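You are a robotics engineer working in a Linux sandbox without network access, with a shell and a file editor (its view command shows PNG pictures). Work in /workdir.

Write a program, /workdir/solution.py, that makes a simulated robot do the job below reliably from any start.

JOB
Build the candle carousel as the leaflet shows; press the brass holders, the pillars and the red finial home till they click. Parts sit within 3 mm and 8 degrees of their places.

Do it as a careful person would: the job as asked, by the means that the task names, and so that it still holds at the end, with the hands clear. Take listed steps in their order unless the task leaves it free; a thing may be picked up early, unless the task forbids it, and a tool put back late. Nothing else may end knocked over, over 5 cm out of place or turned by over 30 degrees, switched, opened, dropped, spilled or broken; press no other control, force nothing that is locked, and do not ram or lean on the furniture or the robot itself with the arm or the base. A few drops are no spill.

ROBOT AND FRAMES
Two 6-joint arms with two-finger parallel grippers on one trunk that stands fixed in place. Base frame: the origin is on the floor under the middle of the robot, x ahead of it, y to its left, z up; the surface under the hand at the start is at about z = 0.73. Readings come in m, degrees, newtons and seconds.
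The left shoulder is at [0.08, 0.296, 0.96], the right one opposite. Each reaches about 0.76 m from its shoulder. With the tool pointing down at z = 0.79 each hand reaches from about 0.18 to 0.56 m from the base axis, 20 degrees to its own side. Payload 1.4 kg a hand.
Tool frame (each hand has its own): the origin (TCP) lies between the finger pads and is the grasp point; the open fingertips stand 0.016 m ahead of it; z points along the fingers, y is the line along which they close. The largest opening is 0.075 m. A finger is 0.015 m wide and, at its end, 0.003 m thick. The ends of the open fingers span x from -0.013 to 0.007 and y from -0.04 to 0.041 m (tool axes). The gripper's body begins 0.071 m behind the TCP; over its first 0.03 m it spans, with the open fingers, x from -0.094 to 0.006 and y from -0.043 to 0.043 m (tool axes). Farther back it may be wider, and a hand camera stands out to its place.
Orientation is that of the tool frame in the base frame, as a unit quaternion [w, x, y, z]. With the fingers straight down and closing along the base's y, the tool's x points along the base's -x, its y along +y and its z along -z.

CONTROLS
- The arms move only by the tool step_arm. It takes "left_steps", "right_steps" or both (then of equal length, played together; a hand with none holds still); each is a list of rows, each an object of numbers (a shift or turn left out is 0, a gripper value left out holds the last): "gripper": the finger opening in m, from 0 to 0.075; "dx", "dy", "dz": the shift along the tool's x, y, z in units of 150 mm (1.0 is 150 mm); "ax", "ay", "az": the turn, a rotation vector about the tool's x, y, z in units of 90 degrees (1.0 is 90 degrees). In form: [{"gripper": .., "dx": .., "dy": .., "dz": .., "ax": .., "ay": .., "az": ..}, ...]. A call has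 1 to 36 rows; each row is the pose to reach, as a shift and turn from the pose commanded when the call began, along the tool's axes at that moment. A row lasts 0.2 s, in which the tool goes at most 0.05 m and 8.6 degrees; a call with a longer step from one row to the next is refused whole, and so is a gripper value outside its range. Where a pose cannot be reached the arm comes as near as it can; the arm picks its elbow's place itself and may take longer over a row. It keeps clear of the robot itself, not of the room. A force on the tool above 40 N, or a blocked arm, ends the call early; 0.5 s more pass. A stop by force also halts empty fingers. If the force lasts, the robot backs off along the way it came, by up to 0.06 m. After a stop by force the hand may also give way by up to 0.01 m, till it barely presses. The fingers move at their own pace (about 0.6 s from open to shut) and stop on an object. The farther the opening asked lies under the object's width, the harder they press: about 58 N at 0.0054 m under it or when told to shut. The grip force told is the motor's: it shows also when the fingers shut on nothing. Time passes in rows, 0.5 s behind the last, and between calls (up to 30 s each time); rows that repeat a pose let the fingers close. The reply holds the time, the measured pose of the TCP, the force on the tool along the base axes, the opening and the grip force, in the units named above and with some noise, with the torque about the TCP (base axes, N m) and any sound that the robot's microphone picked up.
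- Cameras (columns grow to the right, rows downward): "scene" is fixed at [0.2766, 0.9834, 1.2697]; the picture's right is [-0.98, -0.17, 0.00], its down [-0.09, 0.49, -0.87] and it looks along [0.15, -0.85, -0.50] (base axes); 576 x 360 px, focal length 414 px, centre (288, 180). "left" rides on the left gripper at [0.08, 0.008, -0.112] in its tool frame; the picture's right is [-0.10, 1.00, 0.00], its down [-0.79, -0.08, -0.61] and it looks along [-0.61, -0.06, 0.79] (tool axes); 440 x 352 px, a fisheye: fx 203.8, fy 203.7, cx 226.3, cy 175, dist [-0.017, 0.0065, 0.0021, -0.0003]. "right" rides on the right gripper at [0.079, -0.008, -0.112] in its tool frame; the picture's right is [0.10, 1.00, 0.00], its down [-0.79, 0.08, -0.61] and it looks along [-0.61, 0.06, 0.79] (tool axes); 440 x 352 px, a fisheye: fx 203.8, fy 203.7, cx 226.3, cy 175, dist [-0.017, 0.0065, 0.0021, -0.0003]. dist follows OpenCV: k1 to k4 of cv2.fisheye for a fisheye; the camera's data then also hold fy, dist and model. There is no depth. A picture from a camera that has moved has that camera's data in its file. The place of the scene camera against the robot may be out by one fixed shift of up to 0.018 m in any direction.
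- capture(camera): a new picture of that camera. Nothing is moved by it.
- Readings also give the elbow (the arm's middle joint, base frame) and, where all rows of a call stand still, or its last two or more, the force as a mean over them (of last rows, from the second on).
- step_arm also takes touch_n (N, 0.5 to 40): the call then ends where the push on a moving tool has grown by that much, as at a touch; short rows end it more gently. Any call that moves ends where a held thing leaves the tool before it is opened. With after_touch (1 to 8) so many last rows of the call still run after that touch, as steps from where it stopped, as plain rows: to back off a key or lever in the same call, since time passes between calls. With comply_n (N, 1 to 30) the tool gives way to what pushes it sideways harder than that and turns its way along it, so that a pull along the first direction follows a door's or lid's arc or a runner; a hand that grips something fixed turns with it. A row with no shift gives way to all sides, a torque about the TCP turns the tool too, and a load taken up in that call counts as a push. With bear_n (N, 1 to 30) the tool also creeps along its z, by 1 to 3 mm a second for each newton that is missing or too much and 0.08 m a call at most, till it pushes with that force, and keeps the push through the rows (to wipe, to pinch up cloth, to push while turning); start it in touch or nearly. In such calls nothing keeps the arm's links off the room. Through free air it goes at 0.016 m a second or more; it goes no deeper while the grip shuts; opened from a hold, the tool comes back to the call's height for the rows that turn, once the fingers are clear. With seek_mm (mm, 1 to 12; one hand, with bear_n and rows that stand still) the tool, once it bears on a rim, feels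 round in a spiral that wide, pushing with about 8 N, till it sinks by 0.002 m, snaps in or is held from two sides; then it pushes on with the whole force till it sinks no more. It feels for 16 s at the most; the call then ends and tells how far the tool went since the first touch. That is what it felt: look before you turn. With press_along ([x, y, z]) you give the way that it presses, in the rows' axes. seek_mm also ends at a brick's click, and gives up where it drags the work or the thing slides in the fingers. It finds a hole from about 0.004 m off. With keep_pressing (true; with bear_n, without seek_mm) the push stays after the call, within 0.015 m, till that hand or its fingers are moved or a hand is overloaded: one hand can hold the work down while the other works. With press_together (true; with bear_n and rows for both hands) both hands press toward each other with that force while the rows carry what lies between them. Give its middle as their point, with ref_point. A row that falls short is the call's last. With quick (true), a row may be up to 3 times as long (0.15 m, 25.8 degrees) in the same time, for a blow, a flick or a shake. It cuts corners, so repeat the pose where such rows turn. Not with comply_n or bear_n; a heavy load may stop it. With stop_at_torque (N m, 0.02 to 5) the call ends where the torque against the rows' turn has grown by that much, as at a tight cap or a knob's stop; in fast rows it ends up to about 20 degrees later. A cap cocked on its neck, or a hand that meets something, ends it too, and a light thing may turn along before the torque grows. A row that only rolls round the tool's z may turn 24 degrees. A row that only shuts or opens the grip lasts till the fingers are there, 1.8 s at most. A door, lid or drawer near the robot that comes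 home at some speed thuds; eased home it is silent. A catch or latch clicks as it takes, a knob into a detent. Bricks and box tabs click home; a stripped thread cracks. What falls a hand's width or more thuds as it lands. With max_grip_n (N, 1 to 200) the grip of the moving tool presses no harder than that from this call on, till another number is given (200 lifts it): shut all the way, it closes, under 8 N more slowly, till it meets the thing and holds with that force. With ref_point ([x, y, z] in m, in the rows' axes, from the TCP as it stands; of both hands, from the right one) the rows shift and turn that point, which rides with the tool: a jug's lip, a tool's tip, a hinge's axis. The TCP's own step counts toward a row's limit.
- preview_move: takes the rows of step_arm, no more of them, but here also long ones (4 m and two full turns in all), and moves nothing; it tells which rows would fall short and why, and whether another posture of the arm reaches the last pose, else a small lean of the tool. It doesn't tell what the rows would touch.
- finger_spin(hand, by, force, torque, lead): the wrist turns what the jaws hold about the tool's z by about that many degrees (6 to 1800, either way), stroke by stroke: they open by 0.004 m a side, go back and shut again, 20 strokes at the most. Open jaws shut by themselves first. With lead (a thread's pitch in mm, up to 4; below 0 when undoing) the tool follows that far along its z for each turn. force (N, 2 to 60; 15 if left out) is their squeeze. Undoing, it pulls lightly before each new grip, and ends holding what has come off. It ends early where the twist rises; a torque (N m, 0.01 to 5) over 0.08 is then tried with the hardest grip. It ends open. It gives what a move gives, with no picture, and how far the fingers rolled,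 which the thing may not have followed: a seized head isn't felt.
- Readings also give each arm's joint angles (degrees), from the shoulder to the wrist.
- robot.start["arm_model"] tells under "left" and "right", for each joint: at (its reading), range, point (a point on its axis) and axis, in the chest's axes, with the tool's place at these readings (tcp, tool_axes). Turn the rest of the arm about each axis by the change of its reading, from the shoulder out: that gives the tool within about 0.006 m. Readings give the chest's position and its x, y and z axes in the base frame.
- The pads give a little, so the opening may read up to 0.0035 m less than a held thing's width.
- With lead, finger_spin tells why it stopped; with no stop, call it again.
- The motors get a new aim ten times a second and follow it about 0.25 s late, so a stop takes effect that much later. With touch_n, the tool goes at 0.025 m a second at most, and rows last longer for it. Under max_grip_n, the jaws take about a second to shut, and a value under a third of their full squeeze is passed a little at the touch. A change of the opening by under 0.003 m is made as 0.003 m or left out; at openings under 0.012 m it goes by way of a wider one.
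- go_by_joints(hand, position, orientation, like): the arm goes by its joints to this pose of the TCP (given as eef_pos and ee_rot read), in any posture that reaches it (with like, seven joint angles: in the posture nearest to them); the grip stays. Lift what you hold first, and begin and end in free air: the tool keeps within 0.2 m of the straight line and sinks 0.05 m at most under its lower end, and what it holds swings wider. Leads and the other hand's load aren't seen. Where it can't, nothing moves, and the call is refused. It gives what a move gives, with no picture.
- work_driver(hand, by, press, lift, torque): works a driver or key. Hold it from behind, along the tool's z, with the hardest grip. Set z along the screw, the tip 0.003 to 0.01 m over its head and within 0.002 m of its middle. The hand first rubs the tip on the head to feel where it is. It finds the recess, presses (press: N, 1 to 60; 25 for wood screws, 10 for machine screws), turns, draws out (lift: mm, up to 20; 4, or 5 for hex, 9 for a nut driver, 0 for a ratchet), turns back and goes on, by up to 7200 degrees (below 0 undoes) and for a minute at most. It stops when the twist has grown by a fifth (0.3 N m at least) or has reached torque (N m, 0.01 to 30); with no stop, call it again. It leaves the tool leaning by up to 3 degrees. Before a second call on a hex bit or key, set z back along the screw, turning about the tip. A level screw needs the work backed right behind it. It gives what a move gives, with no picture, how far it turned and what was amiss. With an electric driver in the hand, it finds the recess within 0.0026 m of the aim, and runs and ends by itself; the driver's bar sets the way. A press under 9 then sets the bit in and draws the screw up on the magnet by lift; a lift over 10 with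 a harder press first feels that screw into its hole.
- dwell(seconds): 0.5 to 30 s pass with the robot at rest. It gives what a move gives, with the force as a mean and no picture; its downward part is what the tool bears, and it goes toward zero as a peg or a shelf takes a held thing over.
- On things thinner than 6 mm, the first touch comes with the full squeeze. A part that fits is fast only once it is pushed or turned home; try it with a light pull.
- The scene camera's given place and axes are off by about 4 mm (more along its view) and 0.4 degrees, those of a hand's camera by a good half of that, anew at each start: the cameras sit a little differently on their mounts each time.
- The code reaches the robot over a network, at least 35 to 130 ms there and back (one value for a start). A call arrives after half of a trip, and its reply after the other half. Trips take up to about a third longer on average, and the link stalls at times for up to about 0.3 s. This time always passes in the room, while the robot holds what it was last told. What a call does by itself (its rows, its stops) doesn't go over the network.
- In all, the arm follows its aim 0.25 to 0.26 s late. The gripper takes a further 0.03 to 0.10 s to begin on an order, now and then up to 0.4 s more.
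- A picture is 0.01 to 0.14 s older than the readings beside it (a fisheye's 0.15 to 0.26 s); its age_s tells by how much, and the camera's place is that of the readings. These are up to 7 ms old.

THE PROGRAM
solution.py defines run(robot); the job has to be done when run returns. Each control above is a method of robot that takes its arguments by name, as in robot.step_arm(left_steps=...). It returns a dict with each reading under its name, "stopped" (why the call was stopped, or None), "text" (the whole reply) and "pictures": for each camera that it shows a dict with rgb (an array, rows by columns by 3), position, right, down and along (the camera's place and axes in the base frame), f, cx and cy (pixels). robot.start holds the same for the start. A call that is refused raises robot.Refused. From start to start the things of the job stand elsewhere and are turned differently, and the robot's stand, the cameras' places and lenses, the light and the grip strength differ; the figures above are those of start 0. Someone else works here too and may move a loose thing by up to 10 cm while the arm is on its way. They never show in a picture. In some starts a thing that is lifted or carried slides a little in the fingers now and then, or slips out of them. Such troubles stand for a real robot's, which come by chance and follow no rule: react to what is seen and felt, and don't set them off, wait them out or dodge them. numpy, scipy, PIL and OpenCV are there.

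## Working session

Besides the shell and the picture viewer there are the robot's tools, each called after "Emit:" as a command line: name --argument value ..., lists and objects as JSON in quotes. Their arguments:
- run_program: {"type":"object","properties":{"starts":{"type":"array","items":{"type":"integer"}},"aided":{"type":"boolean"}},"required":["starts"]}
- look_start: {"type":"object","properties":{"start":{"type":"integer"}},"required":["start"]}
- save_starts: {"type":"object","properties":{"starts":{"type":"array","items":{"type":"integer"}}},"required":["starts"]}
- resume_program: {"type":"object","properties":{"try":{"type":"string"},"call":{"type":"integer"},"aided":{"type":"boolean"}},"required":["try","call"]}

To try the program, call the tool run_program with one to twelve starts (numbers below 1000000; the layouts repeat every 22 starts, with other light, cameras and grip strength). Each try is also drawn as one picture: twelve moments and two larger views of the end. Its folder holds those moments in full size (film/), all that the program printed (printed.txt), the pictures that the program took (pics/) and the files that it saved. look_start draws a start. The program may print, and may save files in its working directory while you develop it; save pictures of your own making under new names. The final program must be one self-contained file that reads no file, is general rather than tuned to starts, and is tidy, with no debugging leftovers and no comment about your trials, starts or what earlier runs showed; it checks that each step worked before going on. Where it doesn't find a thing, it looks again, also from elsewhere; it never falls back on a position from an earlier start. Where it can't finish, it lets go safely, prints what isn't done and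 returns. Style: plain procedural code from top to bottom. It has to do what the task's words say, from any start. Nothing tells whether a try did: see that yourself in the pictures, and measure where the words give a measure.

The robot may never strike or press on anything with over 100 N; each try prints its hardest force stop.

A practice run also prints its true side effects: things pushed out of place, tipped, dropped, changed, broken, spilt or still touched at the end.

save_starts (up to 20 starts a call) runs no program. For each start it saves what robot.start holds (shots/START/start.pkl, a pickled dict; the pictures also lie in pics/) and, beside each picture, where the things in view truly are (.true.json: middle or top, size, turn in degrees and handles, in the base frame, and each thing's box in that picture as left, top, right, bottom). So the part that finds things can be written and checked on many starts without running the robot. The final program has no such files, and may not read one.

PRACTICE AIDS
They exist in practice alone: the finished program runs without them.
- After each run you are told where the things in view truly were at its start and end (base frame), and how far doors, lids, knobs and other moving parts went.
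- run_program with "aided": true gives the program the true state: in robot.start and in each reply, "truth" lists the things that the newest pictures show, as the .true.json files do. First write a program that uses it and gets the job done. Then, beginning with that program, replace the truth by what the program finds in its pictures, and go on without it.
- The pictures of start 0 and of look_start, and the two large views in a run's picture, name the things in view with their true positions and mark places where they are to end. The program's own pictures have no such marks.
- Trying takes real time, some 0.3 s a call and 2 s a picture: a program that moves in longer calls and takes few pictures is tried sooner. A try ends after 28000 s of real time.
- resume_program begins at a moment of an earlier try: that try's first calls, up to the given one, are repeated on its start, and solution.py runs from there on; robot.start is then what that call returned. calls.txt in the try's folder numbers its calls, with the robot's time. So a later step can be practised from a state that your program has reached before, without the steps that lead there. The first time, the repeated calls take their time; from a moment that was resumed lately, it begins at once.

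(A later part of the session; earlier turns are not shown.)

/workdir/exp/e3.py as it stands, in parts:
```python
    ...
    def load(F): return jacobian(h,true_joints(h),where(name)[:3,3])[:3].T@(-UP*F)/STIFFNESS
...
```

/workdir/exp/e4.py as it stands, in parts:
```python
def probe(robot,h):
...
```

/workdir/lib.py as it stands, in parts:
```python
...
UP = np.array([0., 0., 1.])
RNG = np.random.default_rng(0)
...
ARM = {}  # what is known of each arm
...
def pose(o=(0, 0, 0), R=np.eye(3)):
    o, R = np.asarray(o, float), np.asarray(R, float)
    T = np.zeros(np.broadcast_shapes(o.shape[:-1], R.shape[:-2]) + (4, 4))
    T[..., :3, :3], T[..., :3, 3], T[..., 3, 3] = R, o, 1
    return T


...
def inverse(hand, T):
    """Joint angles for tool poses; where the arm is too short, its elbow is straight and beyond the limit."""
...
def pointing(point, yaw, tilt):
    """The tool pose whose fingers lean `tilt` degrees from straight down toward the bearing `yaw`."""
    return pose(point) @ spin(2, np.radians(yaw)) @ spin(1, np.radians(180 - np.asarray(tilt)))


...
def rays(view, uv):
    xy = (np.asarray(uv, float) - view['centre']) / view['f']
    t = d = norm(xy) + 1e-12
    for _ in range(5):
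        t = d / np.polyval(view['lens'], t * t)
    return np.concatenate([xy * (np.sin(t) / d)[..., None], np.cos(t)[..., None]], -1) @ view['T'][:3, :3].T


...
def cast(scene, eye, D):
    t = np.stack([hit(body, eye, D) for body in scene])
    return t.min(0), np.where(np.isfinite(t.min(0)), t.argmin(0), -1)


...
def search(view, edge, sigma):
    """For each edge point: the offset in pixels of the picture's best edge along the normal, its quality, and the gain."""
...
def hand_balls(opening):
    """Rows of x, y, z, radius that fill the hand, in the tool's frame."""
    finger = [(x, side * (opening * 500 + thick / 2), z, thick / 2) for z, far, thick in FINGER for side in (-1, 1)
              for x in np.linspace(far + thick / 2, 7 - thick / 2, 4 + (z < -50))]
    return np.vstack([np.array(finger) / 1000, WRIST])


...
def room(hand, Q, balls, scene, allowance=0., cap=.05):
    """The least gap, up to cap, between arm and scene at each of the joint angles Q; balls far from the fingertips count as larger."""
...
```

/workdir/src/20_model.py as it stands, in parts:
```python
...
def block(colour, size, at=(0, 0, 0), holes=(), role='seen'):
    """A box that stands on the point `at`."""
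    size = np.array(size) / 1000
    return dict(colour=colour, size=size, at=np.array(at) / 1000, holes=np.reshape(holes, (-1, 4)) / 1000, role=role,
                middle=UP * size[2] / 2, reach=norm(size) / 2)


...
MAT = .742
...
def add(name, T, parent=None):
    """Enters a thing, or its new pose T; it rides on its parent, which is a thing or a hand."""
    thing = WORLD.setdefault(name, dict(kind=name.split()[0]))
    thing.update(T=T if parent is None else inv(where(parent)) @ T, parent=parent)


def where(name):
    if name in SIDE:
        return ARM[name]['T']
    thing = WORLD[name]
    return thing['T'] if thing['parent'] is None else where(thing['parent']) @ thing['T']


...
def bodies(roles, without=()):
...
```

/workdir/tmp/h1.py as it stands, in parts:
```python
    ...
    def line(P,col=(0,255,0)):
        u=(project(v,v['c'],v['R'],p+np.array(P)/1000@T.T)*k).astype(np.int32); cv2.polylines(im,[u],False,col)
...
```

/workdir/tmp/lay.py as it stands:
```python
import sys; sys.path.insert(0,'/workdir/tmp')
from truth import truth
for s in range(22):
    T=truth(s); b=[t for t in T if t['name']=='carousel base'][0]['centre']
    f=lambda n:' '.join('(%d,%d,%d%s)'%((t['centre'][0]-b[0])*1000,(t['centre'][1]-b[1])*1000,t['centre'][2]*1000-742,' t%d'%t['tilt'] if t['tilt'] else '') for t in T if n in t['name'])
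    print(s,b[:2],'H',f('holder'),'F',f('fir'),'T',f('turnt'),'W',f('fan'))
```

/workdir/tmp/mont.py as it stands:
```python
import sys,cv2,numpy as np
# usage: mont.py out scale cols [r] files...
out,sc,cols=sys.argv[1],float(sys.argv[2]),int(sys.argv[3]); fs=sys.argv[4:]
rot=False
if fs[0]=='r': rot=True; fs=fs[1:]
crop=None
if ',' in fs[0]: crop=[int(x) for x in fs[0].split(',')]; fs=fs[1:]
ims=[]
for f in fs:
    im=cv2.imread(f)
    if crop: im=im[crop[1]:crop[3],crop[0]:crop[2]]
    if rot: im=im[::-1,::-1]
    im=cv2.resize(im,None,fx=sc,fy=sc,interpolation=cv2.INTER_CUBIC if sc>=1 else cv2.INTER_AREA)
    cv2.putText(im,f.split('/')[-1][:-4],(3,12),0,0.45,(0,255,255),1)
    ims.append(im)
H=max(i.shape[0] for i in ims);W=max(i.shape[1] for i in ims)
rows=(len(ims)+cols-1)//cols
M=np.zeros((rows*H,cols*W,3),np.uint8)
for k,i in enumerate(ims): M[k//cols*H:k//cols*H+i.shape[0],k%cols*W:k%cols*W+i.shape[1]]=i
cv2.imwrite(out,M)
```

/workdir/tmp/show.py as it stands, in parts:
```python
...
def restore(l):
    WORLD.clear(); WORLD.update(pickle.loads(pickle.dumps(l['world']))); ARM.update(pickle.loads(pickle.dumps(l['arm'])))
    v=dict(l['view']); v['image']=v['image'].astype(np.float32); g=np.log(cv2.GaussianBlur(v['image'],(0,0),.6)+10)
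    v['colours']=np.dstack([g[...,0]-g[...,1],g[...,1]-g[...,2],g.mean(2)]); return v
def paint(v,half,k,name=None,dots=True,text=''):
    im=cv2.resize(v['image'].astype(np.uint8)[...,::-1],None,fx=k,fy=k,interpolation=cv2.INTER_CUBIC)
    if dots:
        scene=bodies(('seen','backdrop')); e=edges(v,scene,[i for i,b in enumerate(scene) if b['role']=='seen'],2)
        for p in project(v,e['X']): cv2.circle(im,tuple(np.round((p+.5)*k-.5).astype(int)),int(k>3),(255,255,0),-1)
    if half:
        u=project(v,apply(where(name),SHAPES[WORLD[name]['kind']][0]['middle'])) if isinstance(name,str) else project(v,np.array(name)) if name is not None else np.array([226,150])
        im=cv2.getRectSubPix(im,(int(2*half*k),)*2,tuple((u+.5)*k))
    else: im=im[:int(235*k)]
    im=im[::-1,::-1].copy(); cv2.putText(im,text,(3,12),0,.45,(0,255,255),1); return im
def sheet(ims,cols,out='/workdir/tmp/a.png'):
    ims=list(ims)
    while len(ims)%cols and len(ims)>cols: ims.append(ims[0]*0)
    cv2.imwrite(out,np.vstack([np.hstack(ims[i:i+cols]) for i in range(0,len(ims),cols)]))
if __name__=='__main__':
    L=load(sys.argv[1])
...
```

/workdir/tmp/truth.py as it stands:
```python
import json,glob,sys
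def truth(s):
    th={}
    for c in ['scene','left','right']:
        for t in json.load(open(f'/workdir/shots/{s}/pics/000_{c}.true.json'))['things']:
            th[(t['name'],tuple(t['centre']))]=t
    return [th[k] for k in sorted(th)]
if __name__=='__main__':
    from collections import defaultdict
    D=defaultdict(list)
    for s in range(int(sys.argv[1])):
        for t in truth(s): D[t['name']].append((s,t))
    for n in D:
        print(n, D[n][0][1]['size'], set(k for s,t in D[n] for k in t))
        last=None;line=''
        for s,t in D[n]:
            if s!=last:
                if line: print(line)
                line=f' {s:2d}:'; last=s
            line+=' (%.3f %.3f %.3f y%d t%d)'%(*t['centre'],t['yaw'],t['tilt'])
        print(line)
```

Emit:
run_program --starts '[4,10,19,21,11,1]'

```text
start 4: the program ran to its end; ended at 49 s after 59 calls; force stops 0; side effects: none; picture: runs/020_start4/film.png
truly, at the start (base frame, m): carousel base middle [0.425, 0.17, 0.757], turned -90.0 degrees; small candle middle [0.28, 0.0, 0.774], turned -90.0 degrees; small candle middle [0.28, -0.06, 0.774], turned -90.0 degrees; small candle middle [0.28, -0.12, 0.774], turned -90.0 degrees; small candle middle [0.28, -0.18, 0.774], turned -90.0 degrees; white turntable middle [0.475, -0.289, 0.812], turned 79.0 degrees; wooden fir middle [0.243, 0.118, 0.772], turned -27.0 degrees; wooden fir middle [0.328, -0.109, 0.772], turned 75.0 degrees; wooden fir middle [0.348, 0.06, 0.754], turned 177.0 degrees; red crossbar middle [0.543, -0.07, 0.759], turned -90.0 degrees; fan wheel middle [0.472, 0.424, 0.757], turned -179.0 degrees; turned pillar middle [0.45, 0.005, 0.815], turned -90.0 degrees; turned pillar middle [0.45, -0.06, 0.815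], turned -90.0 degrees; brass candle holder middle [0.223, 0.382, 0.743], turned -143.0 degrees; brass candle holder middle [0.34, 0.606, 0.744], turned 158.0 degrees; brass candle holder middle [0.249, 0.543, 0.756], turned 130.0 degrees
truly, at the end (base frame, m): carousel base middle [0.425, 0.17, 0.757], turned -90.0 degrees; small candle middle [0.28, 0.0, 0.774], turned -90.0 degrees; small candle middle [0.28, -0.06, 0.774], turned -90.0 degrees; small candle middle [0.28, -0.12, 0.774], turned -90.0 degrees; small candle middle [0.28, -0.18, 0.774], turned -90.0 degrees; white turntable middle [0.475, -0.289, 0.812], turned 79.0 degrees; wooden fir middle [0.243, 0.118, 0.772], turned -27.0 degrees; wooden fir middle [0.328, -0.109, 0.772], turned 75.0 degrees; wooden fir middle [0.348, 0.06, 0.754], turned 177.0 degrees; red crossbar middle [0.543, -0.07, 0.759], turned -90.0 degrees; fan wheel middle [0.472, 0.424, 0.757], turned -179.0 degrees; turned pillar middle [0.45, 0.005, 0.815], turned -90.0 degrees; turned pillar middle [0.45, -0.06, 0.815], turned -90.0 degrees; brass candle holder middle [0.223, 0.382, 0.743], turned -143.0 degrees; brass candle holder middle [0.34, 0.606, 0.744], turned 158.0 degrees; brass candle holder middle [0.249, 0.543, 0.756], turned 130.0 degrees
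[ 0.67  0.7   0.69  0.63  0.65  0.58  0.59  0.6   0.58 -1.  ] [0.42 0.13]

start 10: the program ran to its end; ended at 46 s after 30 calls; force stops 0; side effects: none; picture: runs/020_start10/film.png
truly, at the start (base frame, m): carousel base middle [0.525, 0.02, 0.757], turned -90.0 degrees; small candle middle [0.38, -0.15, 0.774], turned -90.0 degrees; small candle middle [0.38, -0.21, 0.774], turned -90.0 degrees; small candle middle [0.38, -0.27, 0.774], turned -90.0 degrees; small candle middle [0.38, -0.33, 0.774], turned -90.0 degrees; white turntable middle [0.55, -0.31, 0.837], turned -90.0 degrees; wooden fir middle [0.346, 0.041, 0.772], turned -118.0 degrees; wooden fir middle [0.341, -0.345, 0.772], turned -37.0 degrees; wooden fir middle [0.517, -0.238, 0.753], turned 53.0 degrees; red crossbar middle [0.643, -0.22, 0.759], turned -90.0 degrees; fan wheel middle [0.588, 0.37, 0.757], turned 172.0 degrees; turned pillar middle [0.55, -0.145, 0.815], turned -90.0 degrees; turned pillar middle [0.55, -0.21, 0.815], turned -90.0 degrees; brass candle holder middle [0.426, 0.346, 0.755], turned -86.0 degrees; brass candle holder middle [0.339, 0.102, 0.756], turned 134.0 degrees; brass candle holder middle [0.353, 0.227, 0.755], turned 110.0 degrees
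truly, at the end (base frame, m): carousel base middle [0.525, 0.02, 0.757], turned -90.0 degrees; small candle middle [0.38, -0.15, 0.774], turned -90.0 degrees; small candle middle [0.38, -0.21, 0.774], turned -90.0 degrees; small candle middle [0.38, -0.27, 0.774], turned -90.0 degrees; small candle middle [0.38, -0.33, 0.774], turned -90.0 degrees; white turntable middle [0.55, -0.31, 0.837], turned -90.0 degrees; wooden fir middle [0.346, 0.041, 0.772], turned -118.0 degrees; wooden fir middle [0.341, -0.345, 0.772], turned -37.0 degrees; wooden fir middle [0.517, -0.238, 0.753], turned 53.0 degrees; red crossbar middle [0.643, -0.22, 0.759], turned -90.0 degrees; fan wheel middle [0.588, 0.37, 0.757], turned 172.0 degrees; turned pillar middle [0.55, -0.145, 0.815], turned -90.0 degrees; turned pillar middle [0.55, -0.21, 0.815], turned -90.0 degrees; brass candle holder middle [0.426, 0.346, 0.755], turned -86.0 degrees; brass candle holder middle [0.339, 0.102, 0.756], turned 134.0 degrees; brass candle holder middle [0.353, 0.227, 0.755], turned 110.0 degrees
[0.56 0.58 0.49 0.51 0.47 0.62 0.62 0.66 0.56 0.63] [0.54 0.  ]

start 19: the program ran to its end; ended at 47 s after 30 calls; force stops 0; side effects: none; picture: runs/020_start19/film.png
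truly, at the start (base frame, m): carousel base middle [0.575, 0.02, 0.757], turned -90.0 degrees; small candle middle [0.43, -0.15, 0.774], turned -90.0 degrees; small candle middle [0.43, -0.21, 0.774], turned -90.0 degrees; small candle middle [0.43, -0.27, 0.774], turned -90.0 degrees; small candle middle [0.43, -0.33, 0.774], turned -90.0 degrees; white turntable middle [0.668, -0.385, 0.823], turned -84.0 degrees; wooden fir middle [0.413, 0.012, 0.772], turned -118.0 degrees; wooden fir middle [0.389, -0.063, 0.772], turned -71.0 degrees; wooden fir middle [0.477, -0.179, 0.772], turned 58.0 degrees; red crossbar middle [0.693, -0.22, 0.759], turned -90.0 degrees; fan wheel middle [0.61, 0.29, 0.757], turned -90.0 degrees; turned pillar middle [0.6, -0.145, 0.815], turned -90.0 degrees; turned pillar middle [0.6, -0.21, 0.815], turned -90.0 degrees; brass candle holder middle [0.36, 0.346, 0.744], turned -99.0 degrees; brass candle holder middle [0.409, 0.294, 0.755], turned 167.0 degrees; brass candle holder middle [0.353, 0.19, 0.744], turned -101.0 degrees
truly, at the end (base frame, m): carousel base middle [0.575, 0.02, 0.757], turned -90.0 degrees; small candle middle [0.43, -0.15, 0.774], turned -90.0 degrees; small candle middle [0.43, -0.21, 0.774], turned -90.0 degrees; small candle middle [0.43, -0.27, 0.774], turned -90.0 degrees; small candle middle [0.43, -0.33, 0.774], turned -90.0 degrees; white turntable middle [0.668, -0.385, 0.823], turned -84.0 degrees; wooden fir middle [0.413, 0.012, 0.772], turned -118.0 degrees; wooden fir middle [0.389, -0.063, 0.772], turned -71.0 degrees; wooden fir middle [0.477, -0.179, 0.772], turned 58.0 degrees; red crossbar middle [0.693, -0.22, 0.759], turned -90.0 degrees; fan wheel middle [0.61, 0.29, 0.757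], turned -90.0 degrees; turned pillar middle [0.6, -0.145, 0.815], turned -90.0 degrees; turned pillar middle [0.6, -0.21, 0.815], turned -90.0 degrees; brass candle holder middle [0.36, 0.346, 0.744], turned -99.0 degrees; brass candle holder middle [0.409, 0.294, 0.755], turned 167.0 degrees; brass candle holder middle [0.353, 0.19, 0.744], turned -101.0 degrees
[0.66 0.65 0.56 0.59 0.53 0.59 0.59 0.62 0.53 0.57] [ 0.59 -0.  ]

start 21: the program ran to its end; ended at 45 s after 28 calls; force stops 0; side effects: none; picture: runs/020_start21/film.png
truly, at the start (base frame, m): carousel base middle [0.475, 0.07, 0.757], turned -90.0 degrees; small candle middle [0.33, -0.1, 0.774], turned -90.0 degrees; small candle middle [0.33, -0.16, 0.774], turned -90.0 degrees; small candle middle [0.33, -0.22, 0.774], turned -90.0 degrees; small candle middle [0.33, -0.28, 0.774], turned -90.0 degrees; white turntable middle [0.538, -0.378, 0.812], turned -75.0 degrees; wooden fir middle [0.299, -0.326, 0.772], turned -161.0 degrees; wooden fir middle [0.322, 0.033, 0.772], turned 141.0 degrees; wooden fir middle [0.29, -0.019, 0.772], turned -18.0 degrees; red crossbar middle [0.593, -0.17, 0.759], turned -90.0 degrees; fan wheel middle [0.51, 0.34, 0.757], turned -90.0 degrees; turned pillar middle [0.5, -0.095, 0.815], turned -90.0 degrees; turned pillar middle [0.5, -0.16, 0.815], turned -90.0 degrees; brass candle holder middle [0.371, 0.408, 0.755], turned -52.0 degrees; brass candle holder middle [0.368, 0.33, 0.755], turned 67.0 degrees; brass candle holder middle [0.421, 0.501, 0.744], turned 3.0 degrees
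truly, at the end (base frame, m): carousel base middle [0.475, 0.07, 0.757], turned -90.0 degrees; small candle middle [0.33, -0.1, 0.774], turned -90.0 degrees; small candle middle [0.33, -0.16, 0.774], turned -90.0 degrees; small candle middle [0.33, -0.22, 0.774], turned -90.0 degrees; small candle middle [0.33, -0.28, 0.774], turned -90.0 degrees; white turntable middle [0.538, -0.378, 0.812], turned -75.0 degrees; wooden fir middle [0.299, -0.326, 0.772], turned -161.0 degrees; wooden fir middle [0.322, 0.033, 0.772], turned 141.0 degrees; wooden fir middle [0.29, -0.019, 0.772], turned -18.0 degrees; red crossbar middle [0.593, -0.17, 0.759], turned -90.0 degrees; fan wheel middle [0.51, 0.34, 0.757], turned -90.0 degrees; turned pillar middle [0.5, -0.095, 0.815], turned -90.0 degrees; turned pillar middle [0.5, -0.16, 0.815], turned -90.0 degrees; brass candle holder middle [0.371, 0.408, 0.755], turned -52.0 degrees; brass candle holder middle [0.368, 0.33, 0.755], turned 67.0 degrees; brass candle holder middle [0.421, 0.501, 0.744], turned 3.0 degrees
[ 0.65  0.7   0.66  0.63  0.62  0.64  0.66  0.65  0.61 -1.  ] [0.49 0.05]

start 11: the program ran to its end; ended at 57 s after 37 calls; force stops 0; side effects: none; picture: runs/020_start11/film.png
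truly, at the start (base frame, m): carousel base middle [0.425, 0.17, 0.757], turned -90.0 degrees; small candle middle [0.28, 0.0, 0.774], turned -90.0 degrees; small candle middle [0.28, -0.06, 0.774], turned -90.0 degrees; small candle middle [0.28, -0.12, 0.774], turned -90.0 degrees; small candle middle [0.28, -0.18, 0.774], turned -90.0 degrees; white turntable middle [0.509, -0.238, 0.823], turned 176.0 degrees; wooden fir middle [0.279, 0.269, 0.772], turned 96.0 degrees; wooden fir middle [0.241, 0.106, 0.772], turned 92.0 degrees; wooden fir middle [0.382, -0.059, 0.772], turned 155.0 degrees; red crossbar middle [0.543, -0.07, 0.759], turned -90.0 degrees; fan wheel middle [0.46, 0.44, 0.757], turned -90.0 degrees; turned pillar middle [0.45, 0.005, 0.815], turned -90.0 degrees; turned pillar middle [0.45, -0.06, 0.815], turned -90.0 degrees; brass candle holder middle [0.326, 0.523, 0.756], turned -42.0 degrees; brass candle holder middle [0.265, 0.582, 0.743], turned 1.0 degrees; brass candle holder middle [0.241, 0.518, 0.756], turned 58.0 degrees
truly, at the end (base frame, m): carousel base middle [0.425, 0.17, 0.757], turned -90.0 degrees; small candle middle [0.28, 0.0, 0.774], turned -90.0 degrees; small candle middle [0.28, -0.06, 0.774], turned -90.0 degrees; small candle middle [0.28, -0.12, 0.774], turned -90.0 degrees; small candle middle [0.28, -0.18, 0.774], turned -90.0 degrees; white turntable middle [0.509, -0.238, 0.823], turned 176.0 degrees; wooden fir middle [0.279, 0.269, 0.772], turned 96.0 degrees; wooden fir middle [0.241, 0.106, 0.772], turned 92.0 degrees; wooden fir middle [0.382, -0.059, 0.772], turned 155.0 degrees; red crossbar middle [0.543, -0.07, 0.759], turned -90.0 degrees; fan wheel middle [0.46, 0.44, 0.757], turned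 -90.0 degrees; turned pillar middle [0.45, 0.005, 0.815], turned -90.0 degrees; turned pillar middle [0.45, -0.06, 0.815], turned -90.0 degrees; brass candle holder middle [0.326, 0.523, 0.756], turned -42.0 degrees; brass candle holder middle [0.265, 0.582, 0.743], turned 1.0 degrees; brass candle holder middle [0.241, 0.518, 0.756], turned 58.0 degrees
[ 0.67  0.7   0.68  0.68  0.71  0.59  0.58  0.55  0.61 -1.  ] [0.39 0.16]

start 1: the program ran to its end; ended at 44 s after 28 calls; force stops 0; side effects: none; picture: runs/020_start1/film.png
truly, at the start (base frame, m): carousel base middle [0.525, 0.07, 0.757], turned -90.0 degrees; small candle middle [0.38, -0.1, 0.774], turned -90.0 degrees; small candle middle [0.38, -0.16, 0.774], turned -90.0 degrees; small candle middle [0.38, -0.22, 0.774], turned -90.0 degrees; small candle middle [0.38, -0.28, 0.774], turned -90.0 degrees; white turntable middle [0.576, -0.382, 0.812], turned -173.0 degrees; wooden fir middle [0.377, -0.018, 0.772], turned 5.0 degrees; wooden fir middle [0.514, -0.195, 0.753], turned -76.0 degrees; wooden fir middle [0.372, -0.339, 0.76], turned 121.0 degrees; red crossbar middle [0.643, -0.17, 0.759], turned -90.0 degrees; fan wheel middle [0.598, 0.384, 0.757], turned -90.0 degrees; turned pillar middle [0.55, -0.095, 0.815], turned -90.0 degrees; turned pillar middle [0.55, -0.16, 0.815], turned -90.0 degrees; brass candle holder middle [0.404, 0.469, 0.756], turned 50.0 degrees; brass candle holder middle [0.471, 0.357, 0.756], turned 57.0 degrees; brass candle holder middle [0.346, 0.265, 0.756], turned 85.0 degrees
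truly, at the end (base frame, m): carousel base middle [0.525, 0.07, 0.757], turned -90.0 degrees; small candle middle [0.38, -0.1, 0.774], turned -90.0 degrees; small candle middle [0.38, -0.16, 0.774], turned -90.0 degrees; small candle middle [0.38, -0.22, 0.774], turned -90.0 degrees; small candle middle [0.38, -0.28, 0.774], turned -90.0 degrees; white turntable middle [0.576, -0.382, 0.812], turned -173.0 degrees; wooden fir middle [0.377, -0.018, 0.772], turned 5.0 degrees; wooden fir middle [0.514, -0.195, 0.753], turned -76.0 degrees; wooden fir middle [0.372, -0.339, 0.76], turned 121.0 degrees; red crossbar middle [0.643, -0.17, 0.759], turned -90.0 degrees; fan wheel middle [0.598, 0.384, 0.757], turned -90.0 degrees; turned pillar middle [0.55, -0.095, 0.815], turned -90.0 degrees; turned pillar middle [0.55, -0.16, 0.815], turned -90.0 degrees; brass candle holder middle [0.404, 0.469, 0.756], turned 50.0 degrees; brass candle holder middle [0.471, 0.357, 0.756], turned 57.0 degrees; brass candle holder middle [0.346, 0.265, 0.756], turned 85.0 degrees
[ 0.68  0.69  0.64  0.63  0.62  0.67  0.66  0.67  0.59 -1.  ] [0.51 0.09]
```

```bash
cd /workdir && python - <<'EOF'
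import pickle,re
P=pickle.load(open('runs/020_start4/probe.pkl','rb'))
print(P[0][3][:700]); print()
for y,z,t,tx in P: print(y,z,t,re.sub(r'\s+',' ',tx)[:150])
EOF
```

```text
left hand would fall short: row 25, 26, 27, 28, 29, 30, 31 (row 25: the arm would meet the robot's body; short by 0.012 m and 0.0 degrees; no clear posture reaches the last pose from here)

0.45 0.76 0 left hand would fall short: row 25, 26, 27, 28, 29, 30, 31 (row 25: the arm would meet the robot's body; short by 0.012 m and 0.0 degrees; no clear po
0.45 0.8 0 left hand would fall short: row 25, 26, 27, 28, 29, 30, 31 (row 25: the arm would meet the robot's body; short by 0.012 m and 0.0 degrees; no clear po
0.45 0.86 0 left hand would fall short: row 25, 26, 27, 28, 29, 30, 31 (row 25: the arm would meet the robot's body; short by 0.011 m and 0.0 degrees; no clear po
0.45 0.92 0 every row is in reach
0.45 0.98 0 every row is in reach
0.45 0.76 30 left hand would fall short: row 21, 22, 23, 24, 25, 26, 27, 28, 29, 30, 31 (row 21: the arm would meet the robot's body; short by 0.01 m and 0.0 degre
0.45 0.76 -20 left hand would fall short: row 26, 27, 28, 29, 30, 31 (row 26: the arm would meet the robot's body; short by 0.009 m and 0.0 degrees; no clear postur
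0.3 0.76 0 left hand would fall short: row 21, 22, 23, 24, 25, 26, 27, 28, 29, 30, 31 (row 21: the arm would meet the robot's body; short by 0.006 m and 0.0 degr
0.3 0.8 0 left hand would fall short: row 20, 21, 22, 23, 24, 25, 26, 27, 28, 29, 30, 31 (row 20: the arm would meet the robot's body; short by 0.008 m and 0.0 
0.3 0.86 0 left hand would fall short: row 19, 20, 21, 22, 23, 24, 25, 26, 27, 28, 29, 30, 31 (row 19: the arm would meet the robot's body; short by 0.006 m and 
0.3 0.92 0 left hand would fall short: row 23, 24, 25, 26, 27, 28, 29, 30, 31 (row 23: the arm would meet the robot's body; short by 0.013 m and 0.0 degrees; no 
0.3 0.98 0 left hand would fall short: row 30, 31 (row 30: joint 4 at its end (1 is at the shoulder); short by 0.012 m and 0.0 degrees; no clear posture reaches 
0.3 0.76 30 left hand would fall short: row 10, 11, 12, 13, 14, 15, 16, 17, 18, 19, 20, 21, 22, 23, 24, 25, 26, 27, 28, 29, 30, 31 (row 10: the arm would meet the
0.3 0.76 -20 left hand would fall short: row 26, 27, 28, 29, 30, 31 (row 26: the arm would meet the robot's body; short by 0.009 m and 0.0 degrees; no clear postur
0.15 0.76 0 left hand would fall short: row 25, 26, 27, 28, 29, 30, 31 (row 25: the arm would meet the robot's body; short by 0.012 m and 0.0 degrees; no clear po
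0.15 0.8 0 left hand would fall short: row 1, 2, 3, 4, 25, 26, 27, 28, 29, 30, 31 (row 1: the arm would meet the other arm; short by 0.212 m and 8.0 degrees; no 
0.15 0.86 0 left hand would fall short: row 1, 2, 3, 4, 5, 6, 7, 8, 9, 10, 11, 25, 26, 27, 28, 29, 30, 31 (row 1: the arm would meet the other arm; short by 0.183
0.15 0.92 0 left hand would fall short: row 1, 2, 3, 4, 5, 6, 7, 8, 9, 10, 11, 12, 13 (row 1: the arm would meet the other arm; short by 0.163 m and 8.0 degrees; 
0.15 0.98 0 left hand would fall short: row 1, 2, 3, 4, 5, 6, 7, 8, 9, 10 (row 1: the arm would meet the other arm; short by 0.158 m and 9.0 degrees; another post
0.15 0.76 30 left hand would fall short: row 10, 11, 12, 13, 14, 15, 16, 17, 18, 19, 20, 21, 22, 23, 24, 25, 26, 27, 28, 29, 30, 31 (row 10: the arm would meet the
0.15 0.76 -20 left hand would fall short: row 1, 2, 3, 4, 5, 6, 7, 8, 9, 10, 11, 12, 13, 14, 15, 26, 27, 28, 29, 30, 31 (row 1: the arm would meet the other arm; sh
0 0.76 0 left hand would fall short: row 1, 2, 3, 4, 5, 6, 7, 8, 9, 10, 11, 12, 13, 14, 15, 16, 17, 18, 19, 20, 21, 22, 23, 24, 25, 26, 27, 28, 29, 30, 31 (row
0 0.8 0 left hand would fall short: row 1, 2, 3, 4, 5, 6, 7, 8, 9, 10, 11, 12, 13, 14, 15, 16, 17, 18, 19, 20, 21, 22, 23, 24, 25, 26, 27, 28, 29, 30, 31 (row
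0 0.86 0 left hand would fall short: row 1, 2, 3, 4, 5, 6, 7, 8, 9, 10, 11, 12, 13, 14, 15, 16, 17, 18, 19, 20, 21, 22, 23, 24, 25, 26, 27, 28, 29, 30, 31 (row
0 0.92 0 left hand would fall short: row 1, 2, 3, 4, 5, 6, 7, 8, 9, 10, 11, 12, 13, 14, 15, 16, 17, 18, 19, 20, 21, 22, 23, 24, 25, 26, 27, 28, 29, 30, 31 (row
0 0.98 0 left hand would fall short: row 1, 2, 3, 4, 5, 6, 7, 8, 9, 10, 11, 12, 13, 14, 15, 16, 17, 18, 19, 20, 21, 22, 23, 24, 25, 26, 27, 28, 29, 30, 31 (row
0 0.76 30 left hand would fall short: row 1, 2, 3, 4, 5, 6, 7, 8, 9, 10, 11, 12, 13, 14, 15, 16, 17, 18, 19, 20, 21, 22, 23, 24, 25, 26, 27, 28, 29, 30, 31 (row
0 0.76 -20 left hand would fall short: row 1, 2, 3, 4, 5, 6, 7, 8, 9, 10, 11, 12, 13, 14, 15, 16, 17, 18, 19, 20, 21, 22, 23, 24, 25, 26, 27, 28, 29, 30, 31 (row
```

```bash
cd /workdir && cat > tmp/body.py <<'EOF'
import sys; sys.path.insert(0,'/workdir/tmp')
from show import *
import re
from scipy.optimize import least_squares
P=pickle.load(open('/workdir/runs/020_start4/probe.pkl','rb'))
ARM['left']=dict(error=np.zeros(20))
cases=[]
for y,z,t,tx in P:
    if y==0: continue
    m=re.search(r'row ([\d, ]+) \(',tx)
    if not m: cases.append((y,z,t,None)); continue
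    rows=[int(a) for a in m.group(1).split(',')]
    if rows[-1]!=31 or 'joint 4' in tx: continue
    k=31
    while k-1 in rows: k-=1
    cases.append((y,z,t,.4-.01*(k-1.5)))
B=hand_balls(.075)
def gaps(p):
    sc=[dict(block('room',(600,2*p[1],p[3]-p[2])),T=pose((p[0]/1000-.3,0,p[2]/1000)))]
    Q=inverse('left',np.array([pointing((x or .1,y,z),0,t) for y,z,t,x in cases]))
    return room('left',Q,B,sc,cap=.2)*1000,Q
use=np.array([c[3] is not None for c in cases])
r=least_squares(lambda p:gaps(p)[0][use],[160,420,880,940],loss='soft_l1',f_scale=5); print(r.x)
g,Q=gaps(r.x)
for c,a,q in zip(cases,g,Q): print(c,'%.0f'%a,np.degrees(q).round())
EOF
python tmp/body.py; python tmp/mont.py tmp/a.png 1 3 shots/4/pics/000_scene.png shots/11/pics/000_scene.png shots/19/pics/000_scene.png shots/7/pics/000_scene.png shots/3/pics/000_scene.png shots/2/pics/000_scene.png 2>&1 | tail -1
```

```text
[134.12803027 420.72445377 957.03448047 951.91299317]
(0.45, 0.76, 0, 0.165) 0 [ 45.  14. 149.  17.   0.  45.]
(0.45, 0.8, 0, 0.165) 1 [ 45.   4. 146.  30.   0.  45.]
(0.45, 0.86, 0, 0.165) 1 [ 45.  -6. 139.  47.   0.  45.]
(0.45, 0.92, 0, None) -2 [ 61. -21. 136.  66.   0.  61.]
(0.45, 0.98, 0, None) -1 [ 61. -22. 122.  80.   0.  61.]
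(0.45, 0.76, 30, 0.20500000000000002) 1 [ 56.   6. 162.  -5.  25.  52.]
(0.45, 0.76, -20, 0.15500000000000003) -3 [ 38.  28. 137.  31. -12.  36.]
(0.3, 0.76, 0, 0.20500000000000002) 1 [  0.  10. 155.  16.  -0.   0.]
(0.3, 0.8, 0, 0.21500000000000002) 1 [  0.   1. 149.  30.  -0.   0.]
(0.3, 0.86, 0, 0.225) 1 [  0.  -7. 140.  47.  -0.   0.]
(0.3, 0.92, 0, 0.18500000000000003) -1 [  0. -22. 136.  66.  -0.   0.]
(0.3, 0.76, 30, 0.315) 1 [  0.  11. 159. -19.  -0.   0.]
(0.3, 0.76, -20, 0.15500000000000003) -1 [  0.  23. 149.  29.  -0.   0.]
(0.15, 0.76, 0, 0.165) 0 [-45.  14. 149.  17.  -0. -45.]
(0.15, 0.8, 0, 0.165) 1 [-45.   4. 146.  30.  -0. -45.]
(0.15, 0.86, 0, 0.165) 1 [-45.  -6. 139.  47.  -0. -45.]
(0.15, 0.76, 30, 0.315) -0 [-36.  18. 146.  -9. -17. -32.]
(0.15, 0.76, -20, 0.15500000000000003) -3 [-38.  28. 137.  31.  12. -36.]
```

View /workdir/tmp/a.png

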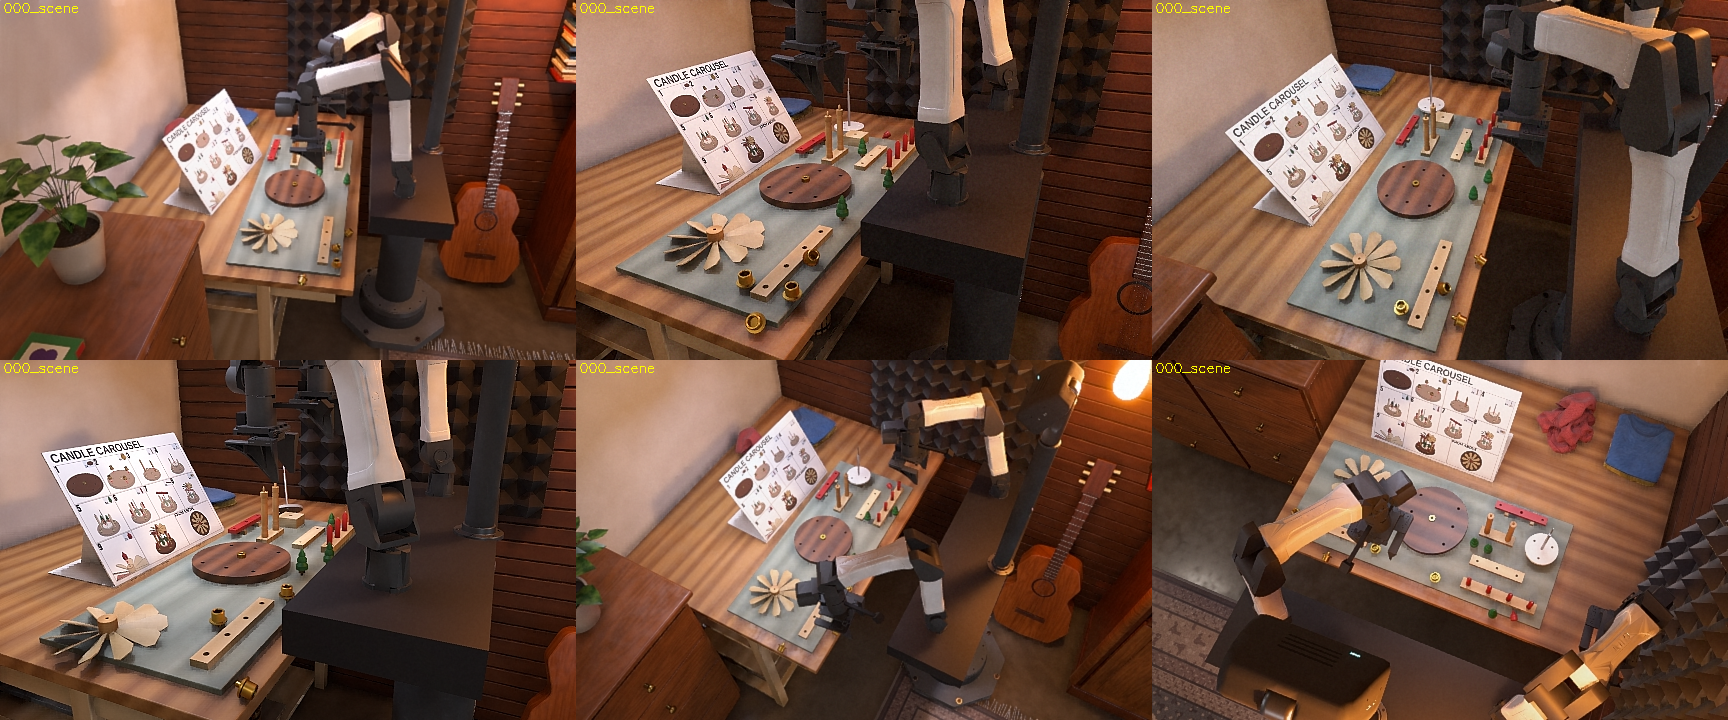

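```bash
cd /workdir && sed -i 's/\[160,420,880,940\]/[140,420,820,890]/; s/r=least_squares(lambda p:gaps(p)\[0\]\[use\]/r=least_squares(lambda p:np.r_[gaps(p)[0][use],.3*(p[3]-893),.1*(p[1]-420)]/' tmp/body.py && python tmp/body.py
```

```text
[155.26062935 426.760612   820.         882.47020924]
(0.45, 0.76, 0, 0.165) -3 [ 45.  14. 149.  17.   0.  45.]
(0.45, 0.8, 0, 0.165) -2 [ 45.   4. 146.  30.   0.  45.]
(0.45, 0.86, 0, 0.165) 3 [ 45.  -6. 139.  47.   0.  45.]
(0.45, 0.92, 0, None) 22 [ 61. -21. 136.  66.   0.  61.]
(0.45, 0.98, 0, None) 68 [ 61. -22. 122.  80.   0.  61.]
(0.45, 0.76, 30, 0.20500000000000002) -3 [ 56.   6. 162.  -5.  25.  52.]
(0.45, 0.76, -20, 0.15500000000000003) 8 [ 38.  28. 137.  31. -12.  36.]
(0.3, 0.76, 0, 0.20500000000000002) -24 [  0.  10. 155.  16.  -0.   0.]
(0.3, 0.8, 0, 0.21500000000000002) 16 [  0.   1. 149.  30.  -0.   0.]
(0.3, 0.86, 0, 0.225) 63 [  0.  -7. 140.  47.  -0.   0.]
(0.3, 0.92, 0, 0.18500000000000003) 32 [  0. -22. 136.  66.  -0.   0.]
(0.3, 0.76, 30, 0.315) -5 [  0.  11. 159. -19.  -0.   0.]
(0.3, 0.76, -20, 0.15500000000000003) -2 [  0.  23. 149.  29.  -0.   0.]
(0.15, 0.76, 0, 0.165) -24 [-45.  14. 149.  17.  -0. -45.]
(0.15, 0.8, 0, 0.165) -2 [-45.   4. 146.  30.  -0. -45.]
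(0.15, 0.86, 0, 0.165) 3 [-45.  -6. 139.  47.  -0. -45.]
(0.15, 0.76, 30, 0.315) -5 [-36.  18. 146.  -9. -17. -32.]
(0.15, 0.76, -20, 0.15500000000000003) -2 [-38.  28. 137.  31.  12. -36.]
```

```bash
cd /workdir && sed -i 's/\[140,420,820,890\]/[150,420,780,850,45]/; s/.3\*(p\[3\]-893)/.1*(p[2]-780)/; s/T=pose((p\[0\]\/1000-.3,0,p\[2\]\/1000)))\]/T=pose((p[0]\/1000-.3,0,p[2]\/1000))),dict(lathe("room",disc(p[4],0,90)),T=pose((.06,.3,.85)))]/' tmp/body.py && python tmp/body.py
```

```text
[154.6043727  420.         779.21862757 850.          31.42653355]
(0.45, 0.76, 0, 0.165) -2 [ 45.  14. 149.  17.   0.  45.]
(0.45, 0.8, 0, 0.165) 3 [ 45.   4. 146.  30.   0.  45.]
(0.45, 0.86, 0, 0.165) 3 [ 45.  -6. 139.  47.   0.  45.]
(0.45, 0.92, 0, None) 11 [ 61. -21. 136.  66.   0.  61.]
(0.45, 0.98, 0, None) 11 [ 61. -22. 122.  80.   0.  61.]
(0.45, 0.76, 30, 0.20500000000000002) -2 [ 56.   6. 162.  -5.  25.  52.]
(0.45, 0.76, -20, 0.15500000000000003) 0 [ 38.  28. 137.  31. -12.  36.]
(0.3, 0.76, 0, 0.20500000000000002) -1 [  0.  10. 155.  16.  -0.   0.]
(0.3, 0.8, 0, 0.21500000000000002) 9 [  0.   1. 149.  30.  -0.   0.]
(0.3, 0.86, 0, 0.225) 13 [  0.  -7. 140.  47.  -0.   0.]
(0.3, 0.92, 0, 0.18500000000000003) 11 [  0. -22. 136.  66.  -0.   0.]
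(0.3, 0.76, 30, 0.315) -5 [  0.  11. 159. -19.  -0.   0.]
(0.3, 0.76, -20, 0.15500000000000003) -4 [  0.  23. 149.  29.  -0.   0.]
(0.15, 0.76, 0, 0.165) -2 [-45.  14. 149.  17.  -0. -45.]
(0.15, 0.8, 0, 0.165) 3 [-45.   4. 146.  30.  -0. -45.]
(0.15, 0.86, 0, 0.165) 3 [-45.  -6. 139.  47.  -0. -45.]
(0.15, 0.76, 30, 0.315) -5 [-36.  18. 146.  -9. -17. -32.]
(0.15, 0.76, -20, 0.15500000000000003) 0 [-38.  28. 137.  31.  12. -36.]
```

```bash
cd /workdir
cat > tmp/s1.py <<'EOF'
import sys; sys.path.insert(0,'/workdir/tmp')
from show import *
ims=[]
for run,idx in (('020_start4',(3,5,7)),('020_start10',(3,5,7)),('020_start19',(3,6,8)),('020_start1/',(3,6,8))):
    L=pickle.load(open(f'/workdir/runs/{run}/log.pkl','rb'))
    for i in idx: ims.append(paint(restore(L[i]),0,1.45,dots=False,text=run))
sheet(ims,3)
EOF
python tmp/s1.py
```

```text
(no output)
```

View /workdir/tmp/a.png

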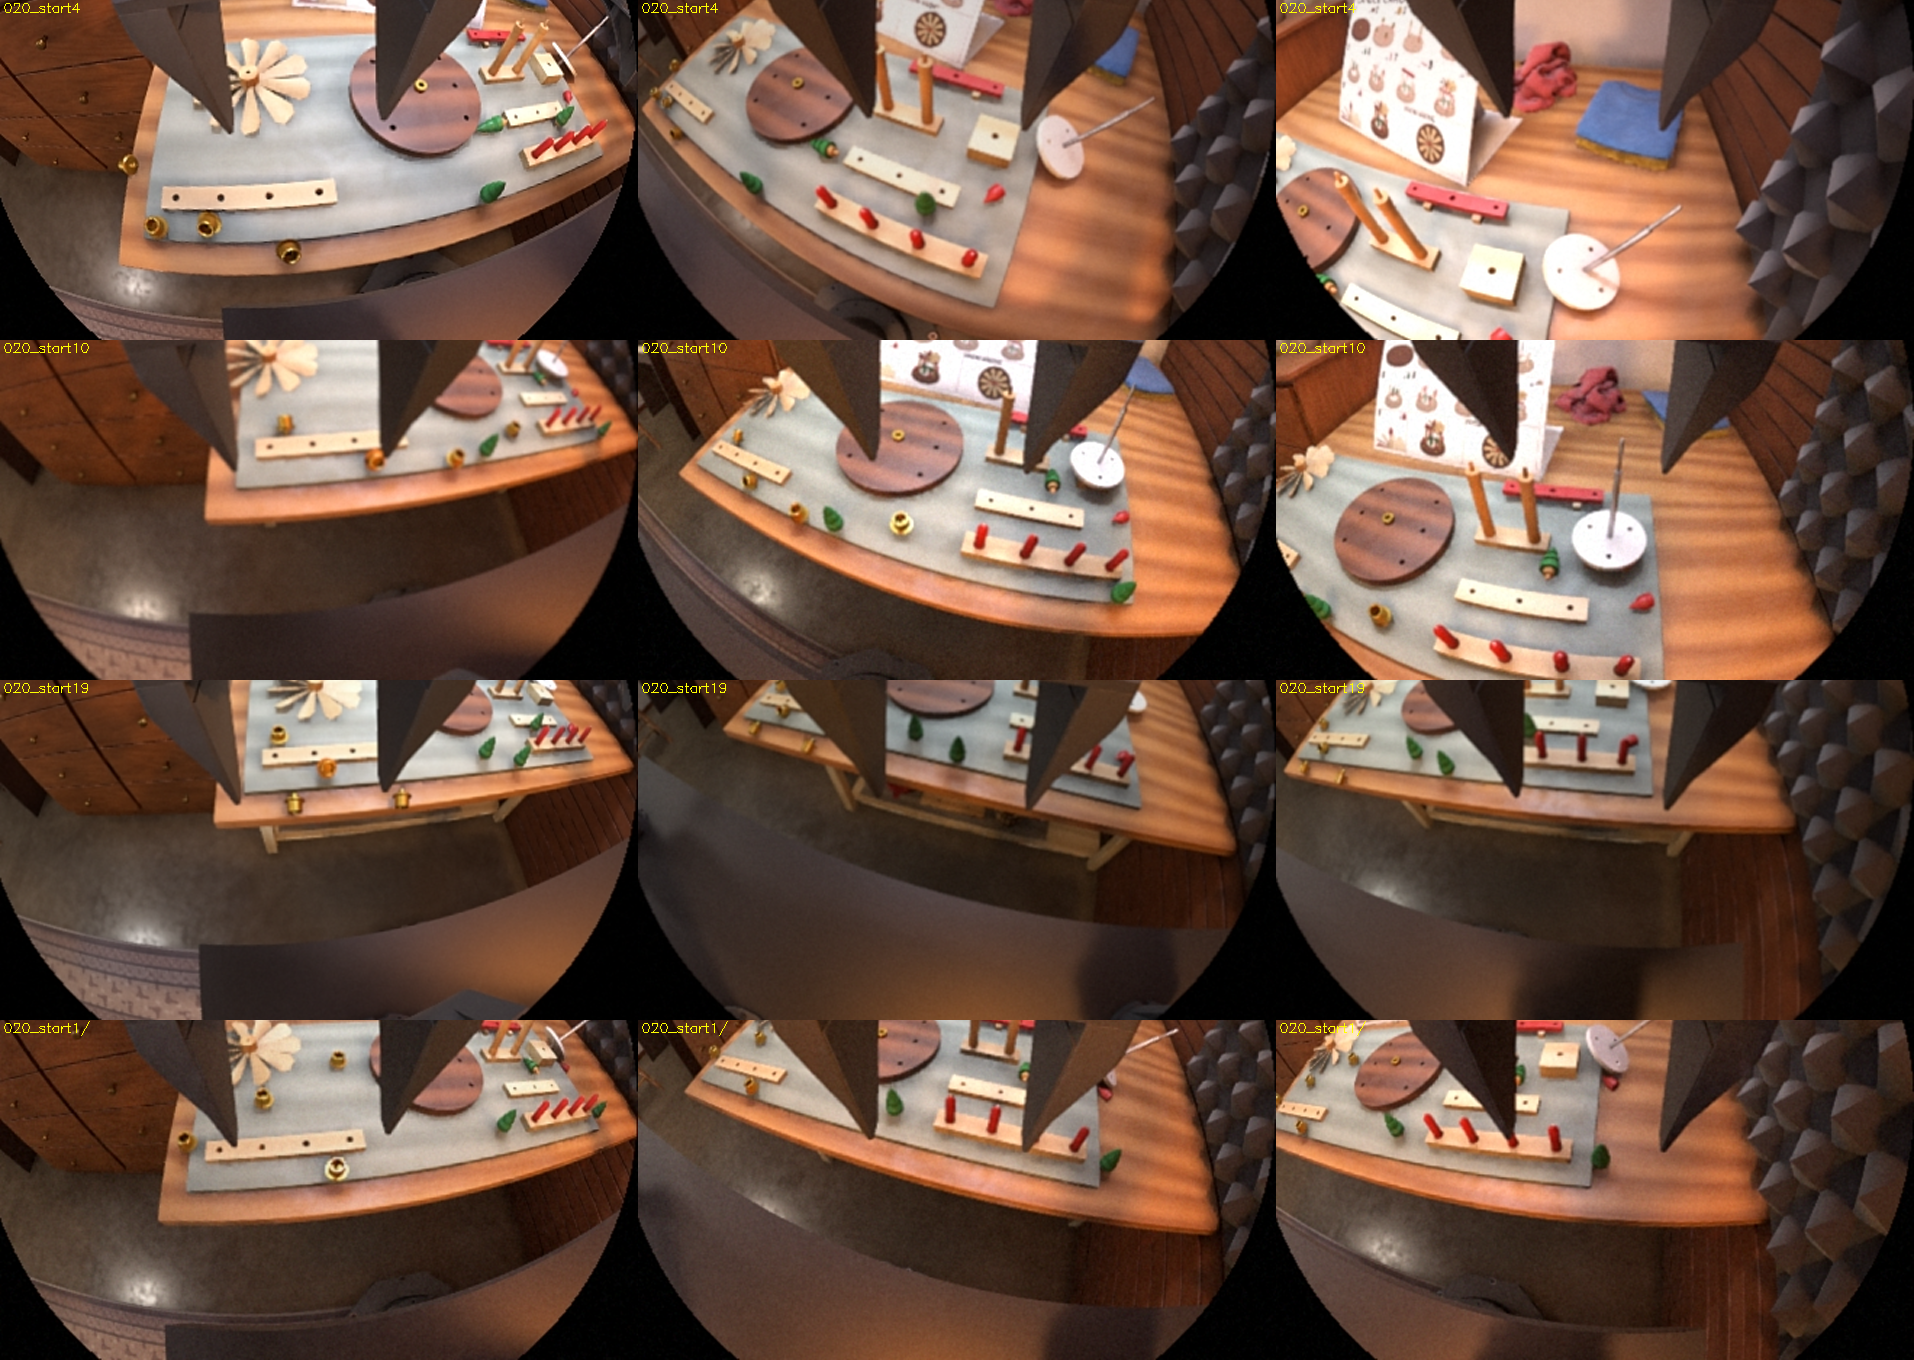

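```bash
cd /workdir && cat > tmp/s2.py <<'EOF'
import sys; sys.path.insert(0,'/workdir/tmp')
from show import *
from truth import truth
from collections import defaultdict
RUNS=[('014_start2',2),('014_start7',7)]+[(f'020_start{s}',s) for s in (4,10,19,21,11,1)]
def pixels(view,step=1):
    y,x=np.mgrid[:223:step,:440:step]; ok=view['mask'][y,x]>0; return np.stack([x[ok],y[ok]],1)
if __name__=='__main__':
    C=defaultdict(list)
    for run,s in RUNS:
        L=pickle.load(open(f'/workdir/runs/{run}/log.pkl','rb')); T=truth(s); b=np.array([t for t in T if t['name']=='carousel base'][0]['centre'])*[1,1,0]+[0,0,MAT]
        for l in L:
            v=restore(l)
            for i,t in enumerate(T):
                k={'brass candle holder':'holder','wooden fir':'fir','white turntable':'turntable'}.get(t['name'])
                if k and t['tilt']==0: add(f'{k} {i}',where('kit')@pose(np.array(t['centre'])-b-UP*t['size'][2]/2))
            sc=bodies(('seen','backdrop')); uv=pixels(v); d,i=cast(sc,v['T'][:3,3],rays(v,uv)); lab=np.full(v['mask'].shape,-1); lab[uv[:,1],uv[:,0]]=i
            lab=lab.astype(np.float32); core=(cv2.erode(lab,np.ones((3,3)))==cv2.dilate(lab,np.ones((3,3))))
            mat=np.median(v['colours'][core&(lab==0)],0)
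            for j,bd in enumerate(sc):
                px=v['colours'][core&(lab==j)]-mat
                if len(px): C[bd['colour']].append(px[RNG.permutation(len(px))[:150]])
    ims=[]
    for k,a in C.items():
        a=np.vstack(a); print(k,len(a),np.percentile(a,[10,50,90],axis=0).T.round(2).tolist())
        im=np.zeros((300,300,3),np.uint8)
        for p in a[:6000]: cv2.circle(im,(int(100+p[0]*100),int(250-p[1]*100)),0,(int(np.clip(255+p[2]*200,0,255)),200,int(np.clip(-p[2]*200,0,255))),-1)
        for g in range(0,300,50): cv2.line(im,(g,0),(g,300),(60,60,60)); cv2.line(im,(0,g),(300,g),(60,60,60))
        cv2.putText(im,k,(3,12),0,.5,(255,255,255)); ims.append(im)
    sheet(ims,5)
EOF
python tmp/s2.py
```

```text
mat 12000 [[-0.04, -0.0, 0.09], [-0.04, -0.0, 0.1], [-0.26, 0.0, 0.12]]
table 12000 [[0.16, 0.34, 0.48], [0.03, 0.26, 0.43], [-0.76, -0.31, -0.0]]
rack 41033 [[-0.01, 0.13, 0.28], [0.06, 0.15, 0.3], [-0.52, 0.11, 0.28]]
base 12000 [[0.21, 0.3, 0.37], [-0.03, 0.06, 0.14], [-0.61, -0.3, -0.15]]
brass 8054 [[0.1, 0.28, 0.5], [0.36, 0.65, 1.06], [-1.15, -0.63, -0.06]]
red 18620 [[0.78, 1.16, 1.5], [-0.07, 0.14, 0.42], [-1.32, -0.94, -0.35]]
white 2891 [[-0.07, -0.02, 0.04], [-0.08, -0.05, -0.02], [0.16, 0.3, 0.37]]
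green 14517 [[-0.54, -0.39, -0.22], [0.41, 0.57, 0.79], [-1.3, -0.99, -0.77]]
wood 11819 [[0.32, 0.44, 0.55], [0.35, 0.51, 0.68], [-0.74, -0.56, -0.35]]
steel 450 [[0.05, 0.17, 0.3], [-0.05, 0.06, 0.18], [-0.59, -0.3, 0.02]]
```

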